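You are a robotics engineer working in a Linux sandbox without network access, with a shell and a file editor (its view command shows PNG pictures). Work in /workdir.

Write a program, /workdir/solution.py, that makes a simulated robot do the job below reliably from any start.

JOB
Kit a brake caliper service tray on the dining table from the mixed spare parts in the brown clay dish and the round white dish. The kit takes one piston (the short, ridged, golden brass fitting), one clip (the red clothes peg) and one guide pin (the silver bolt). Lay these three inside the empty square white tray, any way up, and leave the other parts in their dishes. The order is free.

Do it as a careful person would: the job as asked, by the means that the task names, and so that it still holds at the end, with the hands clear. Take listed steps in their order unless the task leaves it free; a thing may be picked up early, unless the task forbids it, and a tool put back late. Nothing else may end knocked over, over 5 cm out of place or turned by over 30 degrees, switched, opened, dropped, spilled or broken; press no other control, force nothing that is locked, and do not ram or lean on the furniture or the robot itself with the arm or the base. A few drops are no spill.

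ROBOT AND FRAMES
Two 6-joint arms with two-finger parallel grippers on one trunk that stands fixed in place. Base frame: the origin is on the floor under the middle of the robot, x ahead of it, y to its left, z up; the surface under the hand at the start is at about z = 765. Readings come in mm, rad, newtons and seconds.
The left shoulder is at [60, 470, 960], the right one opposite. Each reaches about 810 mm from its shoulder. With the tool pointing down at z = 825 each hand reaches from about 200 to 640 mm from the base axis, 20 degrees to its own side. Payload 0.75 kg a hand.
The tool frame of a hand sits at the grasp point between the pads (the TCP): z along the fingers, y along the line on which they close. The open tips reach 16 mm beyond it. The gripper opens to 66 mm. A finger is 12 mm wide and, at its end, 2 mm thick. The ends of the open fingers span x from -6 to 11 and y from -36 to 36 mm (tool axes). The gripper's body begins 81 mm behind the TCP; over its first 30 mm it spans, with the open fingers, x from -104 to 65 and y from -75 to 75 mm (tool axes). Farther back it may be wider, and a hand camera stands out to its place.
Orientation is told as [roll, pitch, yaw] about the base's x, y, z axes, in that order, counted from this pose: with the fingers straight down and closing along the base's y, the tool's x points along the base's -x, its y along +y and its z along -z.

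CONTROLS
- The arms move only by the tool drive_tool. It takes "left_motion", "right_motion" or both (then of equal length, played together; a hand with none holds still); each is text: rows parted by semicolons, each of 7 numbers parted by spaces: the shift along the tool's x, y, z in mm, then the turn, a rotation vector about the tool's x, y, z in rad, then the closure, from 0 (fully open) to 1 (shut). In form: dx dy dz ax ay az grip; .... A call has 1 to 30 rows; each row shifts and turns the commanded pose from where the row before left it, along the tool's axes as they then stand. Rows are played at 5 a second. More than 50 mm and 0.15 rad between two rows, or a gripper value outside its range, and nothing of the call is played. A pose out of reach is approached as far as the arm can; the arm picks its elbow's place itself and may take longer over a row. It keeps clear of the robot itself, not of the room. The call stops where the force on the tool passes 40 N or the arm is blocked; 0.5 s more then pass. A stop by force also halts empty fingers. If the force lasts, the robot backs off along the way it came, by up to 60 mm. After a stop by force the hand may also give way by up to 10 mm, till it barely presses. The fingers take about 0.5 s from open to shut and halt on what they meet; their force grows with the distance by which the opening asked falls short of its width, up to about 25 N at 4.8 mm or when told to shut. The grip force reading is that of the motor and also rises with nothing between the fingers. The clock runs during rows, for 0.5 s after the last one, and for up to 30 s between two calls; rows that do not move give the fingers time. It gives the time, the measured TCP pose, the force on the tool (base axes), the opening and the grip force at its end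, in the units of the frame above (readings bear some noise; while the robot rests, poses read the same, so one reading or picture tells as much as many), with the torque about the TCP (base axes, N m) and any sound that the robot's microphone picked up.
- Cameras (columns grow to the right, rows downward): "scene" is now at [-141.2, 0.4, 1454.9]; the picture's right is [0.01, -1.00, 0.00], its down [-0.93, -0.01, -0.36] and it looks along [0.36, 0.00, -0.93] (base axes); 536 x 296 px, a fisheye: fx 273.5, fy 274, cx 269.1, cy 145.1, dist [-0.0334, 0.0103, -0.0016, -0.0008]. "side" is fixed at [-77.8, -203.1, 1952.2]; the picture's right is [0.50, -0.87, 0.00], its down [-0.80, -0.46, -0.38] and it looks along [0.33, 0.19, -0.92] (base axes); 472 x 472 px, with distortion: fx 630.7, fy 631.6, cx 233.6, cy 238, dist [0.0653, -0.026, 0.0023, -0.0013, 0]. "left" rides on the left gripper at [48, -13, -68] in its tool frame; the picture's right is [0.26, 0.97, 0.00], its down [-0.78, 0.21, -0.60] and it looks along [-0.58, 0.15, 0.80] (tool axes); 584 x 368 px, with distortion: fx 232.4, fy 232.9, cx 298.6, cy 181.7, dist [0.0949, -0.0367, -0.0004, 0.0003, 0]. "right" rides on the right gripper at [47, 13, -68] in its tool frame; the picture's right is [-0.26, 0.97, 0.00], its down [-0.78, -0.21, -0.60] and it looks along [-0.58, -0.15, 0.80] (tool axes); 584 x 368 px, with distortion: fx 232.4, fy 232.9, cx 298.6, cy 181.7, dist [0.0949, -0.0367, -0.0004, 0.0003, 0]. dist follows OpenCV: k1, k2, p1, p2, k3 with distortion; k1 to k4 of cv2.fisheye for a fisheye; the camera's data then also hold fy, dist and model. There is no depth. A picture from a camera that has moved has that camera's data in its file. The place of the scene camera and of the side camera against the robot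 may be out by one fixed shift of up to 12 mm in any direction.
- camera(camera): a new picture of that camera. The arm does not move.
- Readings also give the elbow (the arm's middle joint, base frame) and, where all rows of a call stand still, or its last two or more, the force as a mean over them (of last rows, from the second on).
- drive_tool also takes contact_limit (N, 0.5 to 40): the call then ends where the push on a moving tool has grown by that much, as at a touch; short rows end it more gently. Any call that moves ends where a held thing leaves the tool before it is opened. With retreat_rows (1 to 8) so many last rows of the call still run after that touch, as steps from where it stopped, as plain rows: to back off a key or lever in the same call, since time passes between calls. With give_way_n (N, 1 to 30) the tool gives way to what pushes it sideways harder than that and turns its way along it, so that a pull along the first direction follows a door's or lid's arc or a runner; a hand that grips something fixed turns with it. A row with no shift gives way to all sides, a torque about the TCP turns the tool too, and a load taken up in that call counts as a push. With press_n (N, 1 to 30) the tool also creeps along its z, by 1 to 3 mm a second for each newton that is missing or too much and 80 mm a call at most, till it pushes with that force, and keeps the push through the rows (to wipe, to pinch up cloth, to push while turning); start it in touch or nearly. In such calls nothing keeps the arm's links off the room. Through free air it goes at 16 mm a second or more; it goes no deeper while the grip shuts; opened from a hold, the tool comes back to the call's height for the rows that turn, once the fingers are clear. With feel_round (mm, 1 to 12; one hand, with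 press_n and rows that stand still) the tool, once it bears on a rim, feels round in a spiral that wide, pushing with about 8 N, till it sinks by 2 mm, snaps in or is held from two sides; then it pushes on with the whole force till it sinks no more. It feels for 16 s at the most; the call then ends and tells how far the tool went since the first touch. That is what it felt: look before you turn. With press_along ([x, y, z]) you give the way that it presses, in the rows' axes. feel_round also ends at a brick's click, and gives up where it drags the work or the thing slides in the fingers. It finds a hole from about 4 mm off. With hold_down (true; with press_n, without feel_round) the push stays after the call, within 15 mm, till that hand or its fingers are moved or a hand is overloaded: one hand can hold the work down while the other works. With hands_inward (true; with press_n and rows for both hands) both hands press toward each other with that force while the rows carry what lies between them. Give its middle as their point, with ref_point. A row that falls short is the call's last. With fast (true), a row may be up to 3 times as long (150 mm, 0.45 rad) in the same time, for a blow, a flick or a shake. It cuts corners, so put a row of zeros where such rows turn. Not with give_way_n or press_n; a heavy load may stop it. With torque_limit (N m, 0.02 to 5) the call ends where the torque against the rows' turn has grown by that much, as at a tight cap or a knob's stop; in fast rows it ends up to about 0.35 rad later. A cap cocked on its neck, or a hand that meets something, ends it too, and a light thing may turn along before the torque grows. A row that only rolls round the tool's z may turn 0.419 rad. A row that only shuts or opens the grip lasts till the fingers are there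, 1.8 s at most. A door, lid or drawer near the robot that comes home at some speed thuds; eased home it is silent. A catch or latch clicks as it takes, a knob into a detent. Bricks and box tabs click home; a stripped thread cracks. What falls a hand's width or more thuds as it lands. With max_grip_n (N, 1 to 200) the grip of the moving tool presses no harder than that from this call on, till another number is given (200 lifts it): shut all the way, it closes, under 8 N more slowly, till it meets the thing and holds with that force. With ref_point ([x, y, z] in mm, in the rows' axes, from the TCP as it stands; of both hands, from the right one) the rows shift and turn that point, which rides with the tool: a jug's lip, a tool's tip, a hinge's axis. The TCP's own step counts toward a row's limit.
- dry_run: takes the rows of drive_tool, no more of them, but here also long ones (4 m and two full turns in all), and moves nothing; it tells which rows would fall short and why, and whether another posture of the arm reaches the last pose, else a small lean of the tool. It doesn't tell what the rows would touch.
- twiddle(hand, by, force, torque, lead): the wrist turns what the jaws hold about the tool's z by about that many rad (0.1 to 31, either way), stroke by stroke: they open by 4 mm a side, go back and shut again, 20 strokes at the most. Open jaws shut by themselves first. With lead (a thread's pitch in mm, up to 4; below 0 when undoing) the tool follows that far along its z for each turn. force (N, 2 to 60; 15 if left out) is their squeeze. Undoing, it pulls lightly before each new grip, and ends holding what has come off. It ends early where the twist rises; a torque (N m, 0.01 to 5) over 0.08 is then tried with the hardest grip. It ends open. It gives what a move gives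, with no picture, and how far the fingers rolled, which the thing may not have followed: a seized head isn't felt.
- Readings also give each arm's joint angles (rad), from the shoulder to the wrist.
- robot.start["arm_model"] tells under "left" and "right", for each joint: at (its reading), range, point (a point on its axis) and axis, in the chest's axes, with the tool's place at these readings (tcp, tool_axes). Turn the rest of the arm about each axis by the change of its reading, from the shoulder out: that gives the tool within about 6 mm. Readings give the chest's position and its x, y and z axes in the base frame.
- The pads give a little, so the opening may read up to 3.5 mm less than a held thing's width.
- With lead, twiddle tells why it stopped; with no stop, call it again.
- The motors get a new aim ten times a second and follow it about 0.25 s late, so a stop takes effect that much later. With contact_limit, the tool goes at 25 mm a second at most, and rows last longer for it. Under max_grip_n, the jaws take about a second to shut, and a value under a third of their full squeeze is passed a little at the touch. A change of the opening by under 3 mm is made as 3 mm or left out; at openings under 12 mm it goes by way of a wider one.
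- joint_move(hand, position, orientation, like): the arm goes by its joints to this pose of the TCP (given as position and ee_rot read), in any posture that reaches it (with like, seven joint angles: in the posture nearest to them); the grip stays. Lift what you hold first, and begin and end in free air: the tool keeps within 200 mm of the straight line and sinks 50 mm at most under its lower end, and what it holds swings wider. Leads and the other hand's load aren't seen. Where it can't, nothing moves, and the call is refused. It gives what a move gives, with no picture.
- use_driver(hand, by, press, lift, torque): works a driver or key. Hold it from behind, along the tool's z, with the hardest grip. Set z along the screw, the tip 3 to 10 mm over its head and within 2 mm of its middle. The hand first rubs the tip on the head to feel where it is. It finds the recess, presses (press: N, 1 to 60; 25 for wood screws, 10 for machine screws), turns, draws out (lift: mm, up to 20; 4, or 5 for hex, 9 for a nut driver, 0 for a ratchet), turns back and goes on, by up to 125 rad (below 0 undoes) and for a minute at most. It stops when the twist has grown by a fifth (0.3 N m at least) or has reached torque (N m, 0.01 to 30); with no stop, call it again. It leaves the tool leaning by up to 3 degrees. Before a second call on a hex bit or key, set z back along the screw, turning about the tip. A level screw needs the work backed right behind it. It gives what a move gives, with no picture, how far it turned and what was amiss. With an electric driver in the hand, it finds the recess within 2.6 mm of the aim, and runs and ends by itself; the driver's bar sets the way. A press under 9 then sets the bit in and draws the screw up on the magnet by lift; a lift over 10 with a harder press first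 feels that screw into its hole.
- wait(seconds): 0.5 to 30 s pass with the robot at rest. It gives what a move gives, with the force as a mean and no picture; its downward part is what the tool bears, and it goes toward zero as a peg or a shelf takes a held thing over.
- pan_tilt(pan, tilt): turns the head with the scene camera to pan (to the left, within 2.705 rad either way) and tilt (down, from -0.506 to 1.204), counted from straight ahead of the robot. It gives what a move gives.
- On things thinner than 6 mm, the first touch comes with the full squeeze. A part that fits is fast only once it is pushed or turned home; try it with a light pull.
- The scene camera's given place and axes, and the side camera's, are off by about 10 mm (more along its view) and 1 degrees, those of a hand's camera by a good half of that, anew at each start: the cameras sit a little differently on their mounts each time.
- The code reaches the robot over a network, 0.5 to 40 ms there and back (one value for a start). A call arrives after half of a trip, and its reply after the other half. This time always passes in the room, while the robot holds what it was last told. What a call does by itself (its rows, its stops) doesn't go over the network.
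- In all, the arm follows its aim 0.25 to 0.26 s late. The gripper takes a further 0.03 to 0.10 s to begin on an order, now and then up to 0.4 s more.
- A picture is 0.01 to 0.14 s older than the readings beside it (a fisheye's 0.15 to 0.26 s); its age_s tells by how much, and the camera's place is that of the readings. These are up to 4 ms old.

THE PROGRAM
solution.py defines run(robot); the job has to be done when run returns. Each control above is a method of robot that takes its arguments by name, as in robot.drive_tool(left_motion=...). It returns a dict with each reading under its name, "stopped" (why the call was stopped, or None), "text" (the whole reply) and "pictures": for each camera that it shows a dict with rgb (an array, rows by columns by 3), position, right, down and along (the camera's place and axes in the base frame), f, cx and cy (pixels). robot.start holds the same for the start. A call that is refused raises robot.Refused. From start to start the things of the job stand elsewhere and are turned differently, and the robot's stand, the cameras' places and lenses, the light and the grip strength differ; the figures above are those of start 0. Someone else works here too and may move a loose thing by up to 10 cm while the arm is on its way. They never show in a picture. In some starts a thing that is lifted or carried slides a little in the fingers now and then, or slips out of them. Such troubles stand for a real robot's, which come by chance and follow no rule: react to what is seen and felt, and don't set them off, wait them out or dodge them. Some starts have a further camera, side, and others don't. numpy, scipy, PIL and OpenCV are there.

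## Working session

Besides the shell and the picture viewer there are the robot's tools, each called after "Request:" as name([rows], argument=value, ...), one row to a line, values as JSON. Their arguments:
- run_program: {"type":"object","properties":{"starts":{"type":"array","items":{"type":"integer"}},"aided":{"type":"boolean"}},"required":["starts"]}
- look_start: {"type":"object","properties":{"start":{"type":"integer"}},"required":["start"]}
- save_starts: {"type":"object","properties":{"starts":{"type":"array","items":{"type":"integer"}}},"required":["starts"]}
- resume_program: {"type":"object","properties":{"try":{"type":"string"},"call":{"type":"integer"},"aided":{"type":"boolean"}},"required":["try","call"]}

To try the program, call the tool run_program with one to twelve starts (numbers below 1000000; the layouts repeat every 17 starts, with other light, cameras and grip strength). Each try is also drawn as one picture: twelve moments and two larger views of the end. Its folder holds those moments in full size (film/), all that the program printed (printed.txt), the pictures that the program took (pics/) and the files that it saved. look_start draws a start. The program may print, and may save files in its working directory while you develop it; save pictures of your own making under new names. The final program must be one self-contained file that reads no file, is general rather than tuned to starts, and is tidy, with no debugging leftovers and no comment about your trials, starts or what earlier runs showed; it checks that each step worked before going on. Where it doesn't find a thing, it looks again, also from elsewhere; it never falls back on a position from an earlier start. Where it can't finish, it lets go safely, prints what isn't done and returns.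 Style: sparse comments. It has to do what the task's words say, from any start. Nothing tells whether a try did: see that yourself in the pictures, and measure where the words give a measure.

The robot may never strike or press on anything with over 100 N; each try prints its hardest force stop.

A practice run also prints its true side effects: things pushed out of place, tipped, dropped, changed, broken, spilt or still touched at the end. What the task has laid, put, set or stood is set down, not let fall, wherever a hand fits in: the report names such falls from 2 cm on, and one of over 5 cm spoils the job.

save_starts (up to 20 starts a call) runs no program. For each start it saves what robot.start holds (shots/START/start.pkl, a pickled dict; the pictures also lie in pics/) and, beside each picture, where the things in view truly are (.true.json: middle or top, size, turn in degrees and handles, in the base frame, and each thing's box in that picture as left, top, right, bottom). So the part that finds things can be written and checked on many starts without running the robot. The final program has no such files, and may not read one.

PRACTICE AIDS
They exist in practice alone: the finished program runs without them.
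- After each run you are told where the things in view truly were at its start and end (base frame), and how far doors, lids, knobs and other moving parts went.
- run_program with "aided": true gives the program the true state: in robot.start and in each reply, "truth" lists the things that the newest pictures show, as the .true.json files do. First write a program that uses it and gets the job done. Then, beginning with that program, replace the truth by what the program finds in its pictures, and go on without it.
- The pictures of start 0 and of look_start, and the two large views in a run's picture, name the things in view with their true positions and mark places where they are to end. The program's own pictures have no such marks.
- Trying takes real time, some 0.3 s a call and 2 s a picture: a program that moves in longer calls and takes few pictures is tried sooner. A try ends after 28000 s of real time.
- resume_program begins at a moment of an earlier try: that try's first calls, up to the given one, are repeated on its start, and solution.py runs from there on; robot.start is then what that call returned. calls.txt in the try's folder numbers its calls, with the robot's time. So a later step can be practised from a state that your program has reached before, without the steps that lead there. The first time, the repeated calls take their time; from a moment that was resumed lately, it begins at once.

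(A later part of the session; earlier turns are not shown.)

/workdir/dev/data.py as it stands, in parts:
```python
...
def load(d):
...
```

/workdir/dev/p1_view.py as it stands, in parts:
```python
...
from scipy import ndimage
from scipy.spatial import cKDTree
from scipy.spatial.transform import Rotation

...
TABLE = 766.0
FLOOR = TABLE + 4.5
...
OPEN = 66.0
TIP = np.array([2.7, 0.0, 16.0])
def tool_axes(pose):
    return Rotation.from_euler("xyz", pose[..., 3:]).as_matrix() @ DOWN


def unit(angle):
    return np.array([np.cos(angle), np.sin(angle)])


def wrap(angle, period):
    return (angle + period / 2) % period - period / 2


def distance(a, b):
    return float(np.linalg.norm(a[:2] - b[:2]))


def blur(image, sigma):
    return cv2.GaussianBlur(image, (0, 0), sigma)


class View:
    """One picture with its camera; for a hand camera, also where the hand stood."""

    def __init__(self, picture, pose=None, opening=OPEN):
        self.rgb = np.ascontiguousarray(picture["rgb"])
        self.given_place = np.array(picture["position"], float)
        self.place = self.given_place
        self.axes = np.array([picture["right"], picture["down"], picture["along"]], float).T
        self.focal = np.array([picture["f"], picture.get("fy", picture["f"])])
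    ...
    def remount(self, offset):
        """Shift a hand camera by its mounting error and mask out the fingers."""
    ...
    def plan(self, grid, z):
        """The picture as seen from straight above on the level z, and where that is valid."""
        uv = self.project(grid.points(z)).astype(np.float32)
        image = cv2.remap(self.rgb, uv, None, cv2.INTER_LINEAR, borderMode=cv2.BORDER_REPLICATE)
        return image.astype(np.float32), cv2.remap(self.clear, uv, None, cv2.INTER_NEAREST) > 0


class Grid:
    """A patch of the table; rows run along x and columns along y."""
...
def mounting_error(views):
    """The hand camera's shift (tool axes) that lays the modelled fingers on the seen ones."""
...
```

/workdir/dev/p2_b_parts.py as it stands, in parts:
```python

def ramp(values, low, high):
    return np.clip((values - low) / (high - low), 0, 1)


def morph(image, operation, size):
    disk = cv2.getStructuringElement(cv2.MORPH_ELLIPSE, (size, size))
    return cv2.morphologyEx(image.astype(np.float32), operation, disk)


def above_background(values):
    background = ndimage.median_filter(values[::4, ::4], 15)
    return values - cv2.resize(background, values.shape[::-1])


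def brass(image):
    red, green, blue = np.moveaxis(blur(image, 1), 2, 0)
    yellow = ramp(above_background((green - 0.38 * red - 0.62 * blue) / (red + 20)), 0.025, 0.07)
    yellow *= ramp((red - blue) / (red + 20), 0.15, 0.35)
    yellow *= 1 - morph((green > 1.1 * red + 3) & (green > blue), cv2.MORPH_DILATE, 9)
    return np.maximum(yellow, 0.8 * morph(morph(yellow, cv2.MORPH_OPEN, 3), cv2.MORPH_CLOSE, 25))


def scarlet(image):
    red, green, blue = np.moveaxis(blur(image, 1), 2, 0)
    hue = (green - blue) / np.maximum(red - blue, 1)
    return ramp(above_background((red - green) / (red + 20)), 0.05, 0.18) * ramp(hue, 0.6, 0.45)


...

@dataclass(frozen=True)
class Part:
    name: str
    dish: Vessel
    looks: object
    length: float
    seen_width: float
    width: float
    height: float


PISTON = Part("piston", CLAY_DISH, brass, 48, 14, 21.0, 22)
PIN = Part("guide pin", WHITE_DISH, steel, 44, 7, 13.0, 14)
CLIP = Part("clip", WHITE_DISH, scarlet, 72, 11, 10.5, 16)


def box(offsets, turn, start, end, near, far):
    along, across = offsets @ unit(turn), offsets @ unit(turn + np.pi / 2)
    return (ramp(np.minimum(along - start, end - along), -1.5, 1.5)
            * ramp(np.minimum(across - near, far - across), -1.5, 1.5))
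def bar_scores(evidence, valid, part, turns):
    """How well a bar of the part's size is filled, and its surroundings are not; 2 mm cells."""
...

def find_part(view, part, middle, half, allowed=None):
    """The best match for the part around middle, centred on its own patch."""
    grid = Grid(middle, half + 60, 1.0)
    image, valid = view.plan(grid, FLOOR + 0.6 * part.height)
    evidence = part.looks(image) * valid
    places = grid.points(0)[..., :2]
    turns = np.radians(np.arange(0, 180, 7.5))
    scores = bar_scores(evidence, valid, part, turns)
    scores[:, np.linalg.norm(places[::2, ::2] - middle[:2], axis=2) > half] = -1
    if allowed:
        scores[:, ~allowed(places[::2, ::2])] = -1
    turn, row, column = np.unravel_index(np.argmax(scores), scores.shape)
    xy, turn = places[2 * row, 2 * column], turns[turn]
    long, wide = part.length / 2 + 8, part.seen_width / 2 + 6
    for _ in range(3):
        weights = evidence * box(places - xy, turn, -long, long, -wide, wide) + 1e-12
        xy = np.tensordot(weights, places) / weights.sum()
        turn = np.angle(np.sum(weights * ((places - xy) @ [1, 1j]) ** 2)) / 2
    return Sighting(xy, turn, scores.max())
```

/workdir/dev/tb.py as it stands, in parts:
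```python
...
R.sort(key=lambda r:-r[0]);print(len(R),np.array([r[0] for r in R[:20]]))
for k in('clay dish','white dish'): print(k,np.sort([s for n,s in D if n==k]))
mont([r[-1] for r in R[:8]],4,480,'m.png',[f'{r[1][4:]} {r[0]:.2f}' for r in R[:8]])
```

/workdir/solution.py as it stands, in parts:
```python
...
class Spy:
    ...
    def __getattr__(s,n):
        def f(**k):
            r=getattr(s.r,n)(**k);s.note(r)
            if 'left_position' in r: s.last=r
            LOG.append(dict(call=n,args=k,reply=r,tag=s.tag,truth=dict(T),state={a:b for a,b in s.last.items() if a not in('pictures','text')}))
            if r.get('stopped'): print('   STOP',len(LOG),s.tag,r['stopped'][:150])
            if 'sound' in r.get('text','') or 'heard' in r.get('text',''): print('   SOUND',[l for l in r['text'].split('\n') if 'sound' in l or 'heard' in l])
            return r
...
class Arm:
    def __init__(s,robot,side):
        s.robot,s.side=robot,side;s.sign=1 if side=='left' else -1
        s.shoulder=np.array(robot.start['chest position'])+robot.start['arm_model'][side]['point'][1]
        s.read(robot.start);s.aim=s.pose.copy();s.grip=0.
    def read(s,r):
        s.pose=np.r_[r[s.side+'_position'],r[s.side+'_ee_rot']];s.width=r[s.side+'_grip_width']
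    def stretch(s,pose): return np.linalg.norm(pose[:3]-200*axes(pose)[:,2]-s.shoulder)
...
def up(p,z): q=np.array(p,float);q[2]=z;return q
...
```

```bash
cd /workdir/dev; python - <<'E'
s=open('p1_view.py').read()
s=s.replace('''class View:''','''def ramp(values, low, high):
    return np.clip((values - low) / (high - low), 0, 1)


def morph(image, operation, size):
    disk = cv2.getStructuringElement(cv2.MORPH_ELLIPSE, (size, size))
    return cv2.morphologyEx(image.astype(np.float32), operation, disk)


def correlate(image, kernel):
    return cv2.filter2D(image.astype(np.float32), -1, kernel.astype(np.float32),
                        borderType=cv2.BORDER_CONSTANT)


class Setback(Exception):
    """A step did not work."""


@dataclass
class Sighting:
    xy: np.ndarray
    turn: float
    score: float = 0.0
    floor: float = FLOOR


class View:''',1).replace("from scipy.spatial import cKDTree\n","")
open('p1_view.py','w').write(s)

s=open('p2_b_parts.py').read()
s='\n\n'+s[s.index('def above_background'):]
a=s.index('@dataclass(frozen=True)');b=s.index('def box')
s=s[:a]+'''@dataclass(frozen=True)
class Part:
    name: str
    dish: Vessel
    looks: object
    length: float
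    width: float
    height: float
    seen_width: float
    grip_range: tuple
    row: float


PARTS = (Part("piston", CLAY_DISH, brass, 48, 22, 22, 14, (16, 27), 40),
         Part("guide pin", WHITE_DISH, steel, 44, 14, 14, 7, (6, 15.5), 0),
         Part("clip", WHITE_DISH, scarlet, 72, 12, 16, 11, (6, 21), -40))


'''+s[b:]
a=s.index('def find_part');b=s.index('    turn, row, column')
s=s[:a]+'''def rim_doubt(places, turn, vessels):
    """Rims cast thin shadows along themselves that resemble a steel part."""
    doubt = 0
    for vessel, seen in vessels.items():
        a, b = (vessel.outside(places + way * unit(turn) - seen.xy, seen.turn) for way in (-1, 1))
        doubt = np.maximum(doubt, (a > -vessel.shade) * (a < 28) * (1 - (a - b) ** 2 / 4))
    return 0.35 * doubt


def find_part(view, part, near, radius, vessels):
    """The best match for the part within radius of a sighting, centred on its own patch."""
    grid = Grid(near.xy, radius + 70, 1.0)
    image, valid = view.plan(grid, near.floor + 0.6 * part.height)
    evidence = part.looks(image) * valid
    places = grid.points(0)[..., :2]
    turns = np.radians(np.arange(0, 180, 7.5))
    scores = bar_scores(evidence, valid, part, turns)
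    if part.looks is steel:
        for layer, turn in zip(scores, turns):
            layer -= rim_doubt(places[::2, ::2], turn, vessels)
    scores[:, np.linalg.norm(places[::2, ::2] - near.xy, axis=2) > radius] = -1
'''+s[b:]
s=s.replace("return Sighting(xy, turn, scores.max())","return Sighting(xy, turn, scores.max(), near.floor)")
s+='''

def resting_level(part, seen, vessels):
    """The level of the part's underside at its middle, as it bridges floors, slopes and rims."""
    spans = np.linspace(1, part.length / 2, 10)
    places = seen.xy + np.multiply.outer([-spans, spans], unit(seen.turn))
    ground = np.full(places.shape[:2], TABLE)
    for vessel, at in vessels.items():
        ground = np.maximum(ground, vessel.level(places - at.xy, at.turn))
    return np.max((np.outer(ground[0], spans) + np.outer(spans, ground[1])) / np.add.outer(spans, spans))
'''
open('p2_b_parts.py','w').write(s)
E
cat > p2_a_vessels.py <<'E'


@dataclass(frozen=True)
class Vessel:
    name: str
    half: float
    corner: float
    rim: float
    slope: float
    shade: float
    white: bool
    least_score: float

    def outside(self, offsets, turn):
        """Signed distance from the rim."""
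        local = np.stack([offsets @ unit(turn), offsets @ unit(turn + np.pi / 2)], -1)
        q = np.abs(local) - (self.half - self.corner)
        return np.linalg.norm(np.maximum(q, 0), axis=-1) + np.minimum(q.max(-1), 0) - self.corner

    def level(self, offsets, turn):
        return np.interp(self.outside(offsets, turn), [-self.slope, -5, -1, 0],
                         [FLOOR, self.rim, self.rim, TABLE])


TRAY = Vessel("tray", 95, 30, TABLE + 19, 14, 30, True, 0.55)
CLAY_DISH = Vessel("clay dish", 81, 81, TABLE + 42, 28, 14, False, 0.3)
WHITE_DISH = Vessel("white dish", 87, 87, TABLE + 20, 30, 14, True, 0.42)


def edge_field(image):
    """Edge directions as complex numbers of doubled angle; clear edges have length 1."""
    along_x, along_y = np.gradient(blur(np.log(image + 20), 0.7), axis=(0, 1))
    doubled = ((along_x + 1j * along_y) ** 2).mean(2)
    energy = blur(np.abs(doubled), 0.8)
    return (blur(doubled.real, 0.8) + 1j * blur(doubled.imag, 0.8)) / (energy + 0.02**2)


def vessel_scores(view, vessel, grid, turns):
    """How well edges follow the rim and the colour within it fits, by turn and place."""
    image, valid = view.plan(grid, vessel.rim)
    valid = ndimage.binary_erosion(valid, iterations=2)
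    edges = edge_field(image) * valid
    red, green, blue = np.moveaxis(np.log(blur(image, 1) + 8), 2, 0)
    if vessel.white:
        wrong = np.maximum(ramp(np.maximum(red, green) - blue, 0.17, 0.32), image.max(2) < 75)
    else:
        wrong = ramp(red - green, 0.55, 0.3)
    tint = np.clip(red - green, -0.03, 0.15)
    offsets = Grid([0, 0], 1.5 * vessel.half, grid.cell).points(0)[..., :2]

    def mean(values, weights):
        weights = weights / weights.sum()
        return correlate(values * valid, weights) / np.maximum(correlate(valid, weights), 0.1)

    scores = []
    for turn in turns:
        outside = vessel.outside(offsets, turn)
        rim = np.exp(-0.5 * ((outside + 3) / 3.5) ** 2)
        rim /= rim.sum()
        normal = np.exp(2j * np.arctan2(*np.gradient(outside)[::-1]))
        match = correlate(edges.real, rim * normal.real) + correlate(edges.imag, rim * normal.imag)
        score = match / np.maximum(correlate(valid, rim), 0.7) - 0.6 * mean(wrong, outside < -8)
        if vessel.white:
            score += 2.5 * (mean(tint, np.abs(outside - 8) < 7) - mean(tint, np.abs(outside + 8) < 7))
        scores.append(score)
    return np.array(scores)


def find_vessel(view, vessel, middle, half, taken=()):
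    grid = Grid(middle, np.add(half, 1.3 * vessel.half), 2.5)
    places = grid.points(0)[..., :2]
    turns = np.radians(np.arange(-45, 45, 3)) if vessel.corner < vessel.half else [0.0]
    scores = vessel_scores(view, vessel, grid, turns)
    scores[:, np.any(np.abs(places - middle) > half, axis=2)] = -1
    for other in taken:
        scores[:, np.linalg.norm(places - other.xy, axis=2) < 130] = -1
    turn, *index = np.unravel_index(np.argmax(scores), scores.shape)
    return Sighting(grid.xy(index), turns[turn], scores.max())
E
cat > p3_control.py <<'E'


def raised(pose, height):
    return pose + [0, 0, height, 0, 0, 0]


def fingertips(opening):
    return TIP + [[x, y * (opening / 2 + 2), 0] for x in (-5, 5) for y in (-1, 1)]


def standing_on(pose, points, level):
    """The pose moved up or down till the lowest of these tool points is on the level."""
    return raised(pose, level - pose[2] - np.min(points @ tool_axes(pose)[2]))


class Arm:
    REACH = 588.0
    HAND = 200.0

    def __init__(self, robot, side):
        self.robot, self.side = robot, side
        self.sign = 1 if side == "left" else -1
        self.inward = -self.sign * np.pi / 2
        start = robot.start
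        self.shoulder = np.add(start["chest position"], start["arm_model"][side]["point"][1])
        self.read(start)
        self.aim, self.opening = self.pose.copy(), OPEN
        self.free_lag = 8.0
        self.mount = np.zeros(3)
        self.finger_views = []
        if side in start["pictures"]:
            self.finger_views.append(View(start["pictures"][side], self.pose, self.width))

    def read(self, reply):
        self.pose = np.r_[reply[self.side + "_position"], reply[self.side + "_ee_rot"]]
        self.pose[5] = self.inward + wrap(self.pose[5] - self.inward, 2 * np.pi)
        self.width = reply[self.side + "_grip_width"]

    @property
    def holds(self):
        return self.opening == 0 and self.width > 4

    @property
    def lag(self):
        return self.pose[2] - self.aim[2]

    def look(self):
        view = View(self.robot.camera(camera=self.side)["pictures"][self.side], self.pose, self.width)
        if len(self.finger_views) < 4 and self.opening == OPEN:
            self.finger_views.append(view)
            self.mount = mounting_error(self.finger_views)
        view.remount(self.mount)
        return view

    def move(self, *poses, opening=None, step=30):
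        if opening is not None:
            self.opening = opening
        path = [self.aim]
        for pose in poses or [self.aim]:
            change = pose - path[-1]
            count = max(1, np.linalg.norm(change[:3]) / step, np.abs(change[3:]).sum() / 0.13)
            path.extend(np.linspace(path[-1], pose, int(np.ceil(count)) + 1)[1:])
        for first in range(0, len(path) - 1, 30):
            self.play(path[first:first + 31])

    def play(self, path):
        rows = []
        for a, b in zip(path, path[1:]):
            turn = Rotation.from_matrix(tool_axes(a).T @ tool_axes(b)).as_rotvec()
            row = np.r_[(b[:3] - a[:3]) @ tool_axes(a), turn, 1 - self.opening / OPEN]
            rows.append(" ".join(f"{value:.5f}" for value in row))
        try:
            reply = self.robot.drive_tool(**{self.side + "_motion": "; ".join(rows)})
        except self.robot.Refused as refusal:
            raise Setback(f"a move was refused ({refusal})") from refusal
        self.read(reply)
        self.aim = path[-1]
        if reply["stopped"]:
            line = np.concatenate([np.linspace(a, b, 20) for a, b in zip(path, path[1:])])
            self.aim = line[np.argmin((line - self.pose) ** 2 @ [1, 1, 1, 1e4, 1e4, 1e4])]
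            if "now the measured" in reply["text"]:
                self.aim = self.pose.copy()
            raise Setback(f"the arm was stopped ({reply['stopped']})")

    def command_for(self, pose):
        """The command that brings the soft arm to this pose if it keeps its present lag."""
        return np.r_[pose[:3] + self.aim[:3] - self.pose[:3], pose[3:]]

    def rise_to(self, z):
        for _ in range(6):
            if self.pose[2] > z - 2:
                return
            self.move(raised(self.aim, z - self.pose[2] + 1), step=14)

    def lower(self, pose):
        """Go down in short steps and ease off at a touch; tells how high above the pose it ended."""
        for _ in range(25):
            height = self.pose[2] - pose[2]
            if height < 1:
                break
            step = min(height, np.clip(height - 6, 4, 10))
            aside = np.clip(0.7 * (pose[:2] - self.pose[:2]), -step, step)
            self.move(np.r_[self.aim[:2] + aside, self.aim[2] - step, pose[3:]], step=6)
            sunk = height - (self.pose[2] - pose[2])
            if sunk < 0.35 * step and self.lag > self.free_lag + min(height, 5):
                self.move(raised(self.aim, self.lag - self.free_lag + 2))
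                break
        return self.pose[2] - pose[2]

    def release(self):
        self.move(opening=min(self.width + 12, OPEN))
        self.rise_to(self.pose[2] + 30)

    def withdraw(self):
        self.rise_to(TABLE + 100)

    def park(self):
        self.withdraw()
        drawn_in = np.r_[min(self.aim[0], 290), self.aim[1], max(self.aim[2], 950), self.aim[3:]]
        self.move(drawn_in, np.array([280, self.sign * 460, 1000, 0, 0, self.inward]), opening=OPEN)

    def yaw_along(self, turn, period=np.pi):
        """The hand's yaw for a line on the table; its long side never swings far out over the table."""
        swing = wrap(self.sign * (self.inward - turn) - (period - np.pi / 2) / 2, period)
        return self.inward - self.sign * np.clip(swing + (period - np.pi / 2) / 2, -0.35, 1.85)

    def posture(self, tool_point, place, yaw, liking=(0, 0), roll_cost=2.0, lift=0):
        """Cost and pose that put a tool point on a place, leaning only as far as the reach needs."""
        roll, pitch = np.mgrid[-24:25:2, -46:25:2].reshape(2, -1)
        poses = np.zeros((len(roll), 6))
        poses[:, 3], poses[:, 4], poses[:, 5] = np.radians(roll), np.radians(pitch), yaw
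        axes = tool_axes(poses)
        poses[:, :3] = place - axes @ tool_point
        wrist = poses[:, :3] - self.HAND * axes[:, :, 2] - self.shoulder
        stretch = np.maximum(np.linalg.norm(wrist, axis=1), np.linalg.norm(wrist + [0, 0, lift], axis=1))
        cost = (np.hypot(roll_cost * (roll - liking[0]), pitch - liking[1])
                + 10 * np.maximum(stretch - self.REACH, 0))
        return cost.min(), poses[np.argmin(cost)]

    def in_view(self, depth):
        """The tool point at this depth that the hand camera sees clear of both fingers."""
        return np.array([19 - 0.42 * depth, self.sign * 0.15 * (depth - 16), depth])

    def survey(self, xy, depth):
        self.withdraw()
        self.move(self.posture(self.in_view(depth), np.r_[xy, FLOOR], self.inward)[1], opening=OPEN)
        return self.look()

    def laying_pose(self, spot):
        return self.posture(TIP, np.r_[spot.xy, FLOOR], spot.turn, roll_cost=1.3, lift=50)

    def grasp_pose(self, seen, spot):
        """Lean partly as for laying the part down, and with the wrist a little towards the robot."""
        cost, laying = self.laying_pose(spot)
        yaw = self.yaw_along(seen.turn)
        liking = np.clip(0.6 * np.degrees(laying[3:5]) - 3 * unit(yaw)[::-1], [-6, -16], [6, 16])
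        more, pose = self.posture(TIP - [0, 0, 4], np.r_[seen.xy, seen.floor], yaw, liking, 3.0, 60)
        return cost + more, pose


class Job:
    WORKSPACE = (np.array([480.0, 0.0]), (220, 540))
    HEAD_TILT = 0.8
    SURE = 0.4

    def __init__(self, robot):
        self.robot = robot
        self.arms = [Arm(robot, "left"), Arm(robot, "right")]
        self.arm = None
        self.vessels = {}
        self.tray = None
        self.tray_from_head = None
        self.in_tray = {}
        self.last_seen = {}
        self.trouble = {}

    def fixed_view(self, camera="scene"):
        return View(self.robot.camera(camera=camera)["pictures"][camera])

    def turn_head(self, pan=0.0, tilt=HEAD_TILT):
        self.robot.pan_tilt(pan=pan, tilt=tilt)
        self.robot.wait(seconds=0.5)

    def change_to(self, arm):
        if self.arm not in (None, arm):
            self.arm.park()
        self.arm = arm

    def wide_views(self, first):
        yield first
        if "side" in self.robot.start["pictures"]:
            yield self.fixed_view("side")
        for pan, tilt in ((-0.3, 0.65), (0.2, 1.0)):
            self.turn_head(pan, tilt)
            view = self.fixed_view()
            self.turn_head()
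            yield view
        for y in (300, 150, 0, -150, -300):
            self.change_to(self.arms[y < 0])
            yield self.arm.survey([400, y], 300)

    def find_vessels(self):
        self.change_to(None)
        first, found = self.fixed_view(), {}
        for vessel in (TRAY, CLAY_DISH, WHITE_DISH):
            for view in self.wide_views(first):
                seen = find_vessel(view, vessel, *self.WORKSPACE, found.values())
                if seen.score > vessel.least_score:
                    found[vessel] = seen
                    break
            if TRAY not in found:
                raise Setback("the tray was not found")
        self.change_to(None)
        self.vessels, self.tray, self.tray_from_head = found, found[TRAY], None

    def follow_tray(self):
        """Check the tray with the head camera; tells whether it has been moved."""
        before = self.tray_from_head
        seen = find_vessel(self.fixed_view(), TRAY, (before or self.tray).xy, 125)
        if seen.score < 0.45:
            return False
        if before is None:
            self.tray_from_head = self.tray = seen
            return False
        turned = wrap(seen.turn - before.turn, np.pi / 2)
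        if distance(seen.xy, before.xy) < 8 and abs(turned) < 0.15:
            return False
        self.tray = Sighting(self.tray.xy + seen.xy - before.xy, self.tray.turn + turned)
        self.tray_from_head = seen
        return True

    def inspect_tray(self, depths):
        """Measure the tray from two heights with the working hand, and see what lies in it."""
        self.follow_tray()
        for _ in range(3):
            views = {depth: self.arm.survey(self.tray.xy, depth) for depth in depths}
            trays = {depth: find_vessel(view, TRAY, self.tray.xy, 70) for depth, view in views.items()}
            near, far = trays[min(depths)], trays[max(depths)]
            if self.follow_tray() or far.score < 0.45:
                continue
            self.tray = self.vessels[TRAY] = far
            if near.score > 0.35 and distance(near.xy, far.xy) < 28:
                # The camera's error of aim shrinks with the height.
                self.tray = Sighting(near.xy + 0.7 * (near.xy - far.xy), far.turn)
            self.in_tray = {}
            for depth, view in views.items():
                self.note_contents(view, trays[depth])
            return
        self.vessels = {}
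        raise Setback("the tray is not where it was seen")

    def note_contents(self, view, tray):
        for part in PARTS if tray.score > 0.35 else ():
            seen = find_part(view, part, tray, 100, {TRAY: tray})
            ends = seen.xy + np.outer([-0.5, 0.5], part.length * unit(seen.turn))
            best = self.in_tray[part].score if part in self.in_tray else self.SURE
            if seen.score > best and TRAY.outside(ends - tray.xy, tray.turn).max() < -8:
                self.in_tray[part] = Sighting(seen.xy - tray.xy, seen.turn, seen.score)

    def free_spot(self, arm, part, blocked=()):
        """A place in the tray near the part's own row, with room for the part and the fingers."""
        yaw = arm.yaw_along(self.tray.turn, np.pi / 2)
        outline = [[x * part.length / 4, y * part.width / 2] for x in range(-2, 3) for y in (-1, 1)]
        outline += [[x, y * (part.width / 2 + 9)] for x in (-9, 9) for y in (-1, 1)]
        spots = Grid([0, 0], 60, 3).points(0)[..., :2].reshape(-1, 2)
        points = spots[:, None] + np.array(outline) @ [unit(yaw), unit(yaw + np.pi / 2)]
        room = -TRAY.outside(points, self.tray.turn) - TRAY.slope - 4
        for other, seen in self.in_tray.items():
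            along = np.clip((points - seen.xy) @ unit(seen.turn), -other.length / 2, other.length / 2)
            gap = np.linalg.norm(points - seen.xy - along[..., None] * unit(seen.turn), axis=2)
            room = np.minimum(room, gap - other.width / 2)
        merit = np.minimum(room.min(1), 16) - 0.1 * np.linalg.norm(spots - [part.row, 8 * arm.sign], axis=1)
        for xy in blocked:
            merit -= np.maximum(30 - np.linalg.norm(self.tray.xy + spots - xy, axis=1), 0)
        return Sighting(self.tray.xy + spots[np.argmax(merit)], yaw)

    def choose_arm(self, part, seen):
        """Bring in the arm that serves this place and the tray best; tells whether it changed."""
        arm = min(self.arms, key=lambda arm: arm.grasp_pose(seen, self.free_spot(arm, part))[0]
                  - 8 * (arm is self.arm))
        if arm is self.arm:
            return False
        self.change_to(arm)
        self.inspect_tray((240, 130))
        return True

    def look_for(self, part, xy, depth):
        view, nearby = self.arm.survey(xy, depth), {}
        for vessel, before in self.vessels.items():
            if distance(before.xy, xy) < 250:
                seen = find_vessel(view, vessel, before.xy, 110 if distance(before.xy, xy) < 90 else 50)
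                nearby[vessel] = seen if seen.score > vessel.least_score else before
        self.vessels.update({vessel: at for vessel, at in nearby.items() if distance(at.xy, xy) < 130})
        seen = find_part(view, part, Sighting(xy, 0), 130, nearby)
        seen.floor = resting_level(part, seen, nearby)
        return seen if seen.score > self.SURE else None

    def search_places(self, part):
        if part in self.last_seen:
            yield self.last_seen[part], 200
        for depth in (200, 160):
            if part.dish in self.vessels:
                yield self.vessels[part.dish].xy, depth
        for vessel in sorted(self.vessels, key=lambda vessel: vessel is not part.dish):
            for aside in ([0, 100], [0, -100], [-80, 0], [0, 0]):
                yield self.vessels[vessel].xy + aside, 230

    def search(self, part):
        for xy, depth in self.search_places(part):
            self.choose_arm(part, Sighting(xy, np.pi / 2))
            seen = self.look_for(part, xy, depth)
            if seen and (self.choose_arm(part, seen) or distance(seen.xy, xy) > 85):
                seen = self.look_for(part, seen.xy, 200)
            if seen:
                self.last_seen[part] = seen.xy
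                return seen
        self.vessels = {}
        raise Setback("it was not found")

    def approach(self, part, seen, opening):
        """Close in on the part, looking again on the way; gives its last sighting and the grasp."""
        arm, spot = self.arm, self.free_spot(self.arm, part)

        def sight(near, radius):
            again = find_part(arm.look(), part, near, radius, {})
            if again.score < 0.3:
                raise Setback("it was lost from view")
            return again, arm.grasp_pose(again, spot)[1]

        grasp = arm.grasp_pose(seen, spot)[1]
        arm.move(grasp + np.r_[tool_axes(grasp) @ [15, 0, -110], 0, 0, 0])
        seen, grasp = sight(seen, 30)
        for again in range(3):
            if again:
                arm.withdraw()
            hover = raised(grasp, 46) + np.r_[6 * tool_axes(grasp)[:2, 0], 0, 0, 0, 0]
            arm.move(arm.command_for(hover), opening=opening + 10, step=14)
            arm.free_lag = arm.lag
            planned, (seen, grasp) = grasp, sight(seen, 22)
            if distance(grasp, planned) < 14 and abs(grasp[5] - planned[5]) < 0.3:
                return seen, standing_on(grasp, fingertips(opening), seen.floor + 0.15 * part.height)
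        raise Setback("it did not lie still")

    def pick(self, part, seen, attempt):
        """Grasp the part; gives the corners of its underside in the tool frame."""
        arm, opening = self.arm, part.width + (18 if attempt < 3 else 12)
        seen, grasp = self.approach(part, seen, opening)
        grasp[:2] += (0, 0, 0.2, -0.2)[attempt % 4] * part.length * unit(seen.turn)
        grasp[2] -= min(attempt, 2)
        arm.move(arm.command_for(np.r_[grasp[:2], arm.pose[2] - 8, grasp[3:]]), opening=opening, step=8)
        if arm.lower(grasp) > 0.5 * part.height + 4 * attempt:
            raise Setback("the fingers met something above it")
        arm.move(opening=0)
        if not part.grip_range[0] < arm.width < part.grip_range[1]:
            arm.release()
            raise Setback("the fingers did not close on it")
        corners = [[*(seen.xy + x * part.length * unit(grasp[5]) + y * part.width * unit(grasp[5] + np.pi / 2)),
                    seen.floor] for x in (-0.5, 0.5) for y in (-0.5, 0.5)]
        return (corners - arm.pose[:3]) @ tool_axes(arm.pose)

    def carry(self, pose, underside):
        """Take the held part to just above a pose, as low over the rims as is safe."""
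        arm = self.arm
        way = np.linspace(np.r_[arm.pose[:3], arm.aim[3:]], pose, 2 + int(distance(arm.pose, pose) / 16))
        for point in way:
            rims = [vessel.rim for vessel, at in self.vessels.items()
                    if vessel.outside(point[:2] - at.xy, at.turn) < 55]
            point[2] = standing_on(point, underside, max(rims + [WHITE_DISH.rim]) + 15)[2]
        way[:, 2] = np.maximum.accumulate(way[::-1, 2])[::-1]
        arm.rise_to(way[0, 2])
        if arm.holds:
            arm.move(*raised(way[1:], -arm.lag), step=18)
        if not arm.holds:
            raise Setback("it slipped out of the fingers")

    def lay(self, part, underside):
        arm, blocked = self.arm, []
        underside = np.r_[underside, fingertips(arm.width + 12)]
        self.follow_tray()
        for _ in range(5):
            spot = self.free_spot(arm, part, blocked)
            pose = standing_on(arm.laying_pose(spot)[1], underside, FLOOR + 0.5)
            self.carry(pose, underside)
            if self.follow_tray():
                continue
            if arm.lower(pose) < 11:
                arm.release()
                return
            blocked.append(spot.xy)
        raise Setback("no free place was found in the tray")

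    def transfer(self, part, attempt):
        if not self.vessels:
            self.find_vessels()
        seen = self.search(part)
        if part not in self.in_tray:
            underside = self.pick(part, seen, attempt)
            try:
                self.lay(part, underside)
            finally:
                self.last_seen[part] = self.arm.pose[:2].copy()

    def clear_hand(self):
        """Set down whatever is still held, and take the hand up."""
        if self.arm.holds:
            self.arm.lower(standing_on(np.r_[self.arm.pose[:3], self.arm.aim[3:]], fingertips(30), FLOOR))
            self.arm.release()
        self.arm.withdraw()

    def attempt(self, subject, step, *arguments):
        try:
            step(*arguments)
            return True
        except Setback as setback:
            self.trouble[subject] = str(setback)
            return False

    def work(self):
        for arm in self.arms:
            any(self.attempt(arm, arm.park) for _ in range(3))
        self.turn_head()
        for attempt in range(6):
            for part in PARTS:
                if part in self.in_tray:
                    continue
                self.attempt(part, self.transfer, part, attempt)
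                if self.arm and any(self.attempt(part, self.clear_hand) for _ in range(3)):
                    self.attempt(part, self.inspect_tray, (130, 240))

    def finish(self):
        if self.arm:
            for step in (self.clear_hand, self.arm.park):
                any(self.attempt(self.arm, step) for _ in range(3))
        for part in PARTS:
            if part not in self.in_tray:
                print(f"Not done: the {part.name} was not seen in the tray;",
                      self.trouble.get(part, "the cause is not known"))
        if len(self.in_tray) == len(PARTS):
            print("The piston, the clip and the guide pin lie in the tray.")


def run(robot):
    job = Job(robot)
    try:
        job.work()
    finally:
        job.finish()
E
cat > debug_tail.py <<'E'


import pickle as _pk
_LOG=[];_N=[]
np.set_printoptions(suppress=True,precision=1,linewidth=200)
def _f(x):
    if isinstance(x,Sighting): return f"<{x.xy[0]:.0f},{x.xy[1]:.0f} {np.degrees(x.turn):.0f}d s{x.score:.2f} f{x.floor:.0f}>"
    if isinstance(x,(Part,Vessel)): return x.name
    if isinstance(x,Arm): return x.side
    if isinstance(x,(View,Job)): return ''
    if isinstance(x,np.ndarray): return str(np.r_[x[:3],np.degrees(x[3:])]) if x.shape==(6,) else str(x) if x.size<6 else '.'
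    if isinstance(x,(tuple,list)): return '('+' '.join(_f(y) for y in x)+')'
    if isinstance(x,dict): return '{'+' '.join(_f(k)+':'+_f(v) for k,v in x.items())+'}'
    if isinstance(x,float): return f"{x:.1f}"
    return str(x)[:40]
def _wrap(o,n,after=None):
    f=o[n] if isinstance(o,dict) else getattr(o,n)
    def g(*a,**k):
        try: r=f(*a,**k)
        except Setback as e:
            if not hasattr(e,'said'): e.said=1;print('SETBACK',len(_LOG),n,str(e)[:200])
            _N.append(f"{len(_LOG)} {n}{_f(a)} !! {e}");raise
        _N.append(f"{len(_LOG)} {n}{_f(a[:4])} -> {_f(r)} {after(*a) if after else ''}");return r
    if isinstance(o,dict): o[n]=g
    else: setattr(o,n,g)
for _n in('find_vessel','find_part','mounting_error','resting_level'): _wrap(globals(),_n)
for _n in('transfer','pick','lay','carry','approach','search','choose_arm','follow_tray','clear_hand'): _wrap(Job,_n)
_wrap(Job,'inspect_tray',lambda s,*a:_f(s.tray)+_f(s.in_tray))
for _n in('lower','park'): _wrap(Arm,_n)
_play=Arm.play
def _p(s,path):
    try: _play(s,path)
    finally: _N.append(f"{len(_LOG)}     {s.side} {len(path)-1} rows at {_f(s.pose)} bias {(s.aim-s.pose)[:3]} F {s.robot.last[s.side+'_force']} w {s.width}")
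Arm.play=_p
class _Spy:
    def __init__(s,robot): s.r=robot;s.start=robot.start;s.Refused=robot.Refused;s.last=robot.start
    def __getattr__(s,n):
        def f(**k):
            r=getattr(s.r,n)(**k)
            if 'left_position' in r: s.last=r
            _LOG.append(dict(call=n,args=k,reply=r,tag='',truth={},state={a:b for a,b in s.last.items() if a not in('pictures','text')}))
            for l in r.get('text','').split('\n'):
                if 'sound' in l or 'heard' in l or 'short' in l: print('NOTE',len(_LOG),l[:150])
            return r
        return f
_run=run
def run(robot):
    robot=_Spy(robot)
    try: _run(robot)
    finally:
        _pk.dump((robot.start,_LOG),open('log.pkl','wb'));open('notes.txt','w').write('\n'.join(_N)+'\n')
E
cat > build.sh <<'E'
#!/bin/sh
cd /workdir/dev
cat p1_view.py p2_a_vessels.py p2_b_parts.py p3_control.py > ../solution.py
for f in "$@"; do cat $f >> ../solution.py; done
python -c "import sys;sys.dont_write_bytecode=True;sys.path.insert(0,'/workdir');import solution"
E
chmod +x build.sh; ./build.sh debug_tail.py; wc -l ../solution.py; grep -rh "now the measured" ../runs/*/printed.txt ../runs/*/calls.txt | head -3; python - <<'E'
import pickle,glob
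for d in glob.glob('/workdir/runs/00[35]*'):
    st,L=pickle.load(open(d+'/log.pkl','rb'))
    for e in L:
        r=e['reply']
        if r.get('stopped') and 'contact_limit' not in e['args']: print(repr(r['stopped']),'now the measured' in r['text'])
E
```

```text
851 ../solution.py
'stopped in row 1 (left hand): the force on the tool passed its limit at 117 N (the readings are from after the stop); the commanded pose is now the measured one' True
'stopped in row 1 (left hand): the force on the tool passed its limit at 54 N (the readings are from after the stop); the commanded pose is now the measured one' True
```

Request:
run_program(starts=[100,101,102])

```text
start 100: the program ran to its end; ended at 175 s after 121 calls; force stops 0; side effects: none; picture: runs/006_start100/film.png
truly, at the start (base frame, mm): hose coupling middle [385.0, 177.0, 782.0], turned -90.0 degrees; enamel tray middle [370.0, -23.0, 776.0], turned -90.0 degrees; clothes peg middle [340.0, -223.0, 773.0], turned -90.0 degrees; coach bolt middle [405.0, -223.0, 777.0], turned -90.0 degrees; clay casserole dish middle [410.0, 177.0, 787.0], turned -90.0 degrees; battery cell middle [440.0, 177.0, 778.0], turned -90.0 degrees; clothes peg jaw middle [340.0, -228.0, 781.0], turned to -0.0 degrees (shut 0.0, open 11.0); saucer dish middle [370.0, -223.0, 777.0], turned -90.0 degrees; hex nut middle [373.0, -263.0, 774.0], turned -90.0 degrees; basil plant middle [592.0, -176.0, 943.0], turned -82.0 degrees; plant saucer middle [595.0, -178.0, 774.0], turned -82.0 degrees
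truly, at the end (base frame, mm): hose coupling middle [412.0, -8.0, 781.0], turned -89.0 degrees; enamel tray middle [370.0, -23.0, 776.0], turned -90.0 degrees; clothes peg middle [325.0, -24.0, 773.0], turned -89.0 degrees; coach bolt middle [366.0, -33.0, 777.0], turned -89.0 degrees; hex nut middle [373.0, -263.0, 774.0], turned -90.0 degrees; saucer dish middle [370.0, -224.0, 777.0], turned -90.0 degrees; clay casserole dish middle [408.0, 178.0, 787.0], turned -90.0 degrees; battery cell middle [438.0, 178.0, 778.0], turned -90.0 degrees; basil plant middle [592.0, -176.0, 943.0], turned -82.0 degrees
truly, parts that move: clothes peg jaw turns from 0 (shut) to 11 (open) degrees: -0 at the start, -0 to -0 on the way, -0 at the end
The piston, the clip and the guide pin lie in the tray.

start 101: the program ran to its end; ended at 153 s after 98 calls; force stops 0; side effects: none; picture: runs/006_start101/film.png
truly, at the start (base frame, mm): hose coupling middle [483.0, 250.0, 782.0], turned -90.0 degrees; enamel tray middle [468.0, 50.0, 776.0], turned -90.0 degrees; clothes peg middle [438.0, -150.0, 773.0], turned -90.0 degrees; coach bolt middle [503.0, -150.0, 777.0], turned -90.0 degrees; clothes peg jaw middle [438.0, -155.0, 781.0], turned to -0.0 degrees (shut 0.0, open 11.0); saucer dish middle [468.0, -150.0, 777.0], turned -90.0 degrees; hex nut middle [471.0, -190.0, 774.0], turned -90.0 degrees; clay casserole dish middle [508.0, 250.0, 787.0], turned -90.0 degrees; battery cell middle [538.0, 250.0, 778.0], turned -90.0 degrees
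truly, at the end (base frame, mm): hose coupling middle [507.0, 67.0, 781.0], turned -89.0 degrees; enamel tray middle [468.0, 50.0, 776.0], turned -90.0 degrees; clothes peg middle [427.0, 45.0, 773.0], turned -91.0 degrees; coach bolt middle [500.0, -153.0, 777.0], turned -90.0 degrees; clay casserole dish middle [508.0, 250.0, 787.0], turned -90.0 degrees; hex nut middle [468.0, -192.0, 774.0], turned -90.0 degrees; battery cell middle [538.0, 250.0, 778.0], turned -90.0 degrees; saucer dish middle [465.0, -153.0, 777.0], turned -90.0 degrees
truly, parts that move: clothes peg jaw turns from 0 (shut) to 11 (open) degrees: -0 at the start, -0 to -0 on the way, -0 at the end
The piston, the clip and the guide pin lie in the tray.

start 102: the program ran to its end; ended at 170 s after 121 calls; force stops 0; side effects: none; picture: runs/006_start102/film.png
truly, at the start (base frame, mm): hose coupling middle [385.0, 180.0, 782.0], turned -90.0 degrees; enamel tray middle [362.0, -14.0, 777.0], turned -7.0 degrees; clothes peg middle [340.0, -220.0, 773.0], turned -90.0 degrees; coach bolt middle [405.0, -220.0, 777.0], turned -90.0 degrees; clothes peg jaw middle [340.0, -225.0, 781.0], turned to -0.0 degrees (shut 0.0, open 11.0); saucer dish middle [370.0, -220.0, 777.0], turned -90.0 degrees; hex nut middle [373.0, -260.0, 774.0], turned -90.0 degrees; basil plant middle [592.0, -173.0, 943.0], turned -82.0 degrees; clay casserole dish middle [410.0, 180.0, 787.0], turned -90.0 degrees; battery cell middle [440.0, 180.0, 778.0], turned -90.0 degrees; plant saucer middle [595.0, -175.0, 774.0], turned -82.0 degrees
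truly, at the end (base frame, mm): hose coupling middle [396.0, -4.0, 781.0], turned -96.0 degrees; enamel tray middle [362.0, -14.0, 776.0], turned -7.0 degrees; clothes peg middle [308.0, -25.0, 774.0], turned -99.0 degrees; coach bolt middle [348.0, -26.0, 778.0], turned -99.0 degrees; hex nut middle [371.0, -261.0, 774.0], turned -90.0 degrees; saucer dish middle [368.0, -221.0, 777.0], turned -90.0 degrees; clay casserole dish middle [406.0, 183.0, 787.0], turned -89.0 degrees; battery cell middle [436.0, 184.0, 778.0], turned -89.0 degrees; basil plant middle [592.0, -173.0, 943.0], turned -82.0 degrees
truly, parts that move: clothes peg jaw turns from 0 (shut) to 11 (open) degrees: -0 at the start, -0 to -0 on the way, -0 at the end
The piston, the clip and the guide pin lie in the tray.
```

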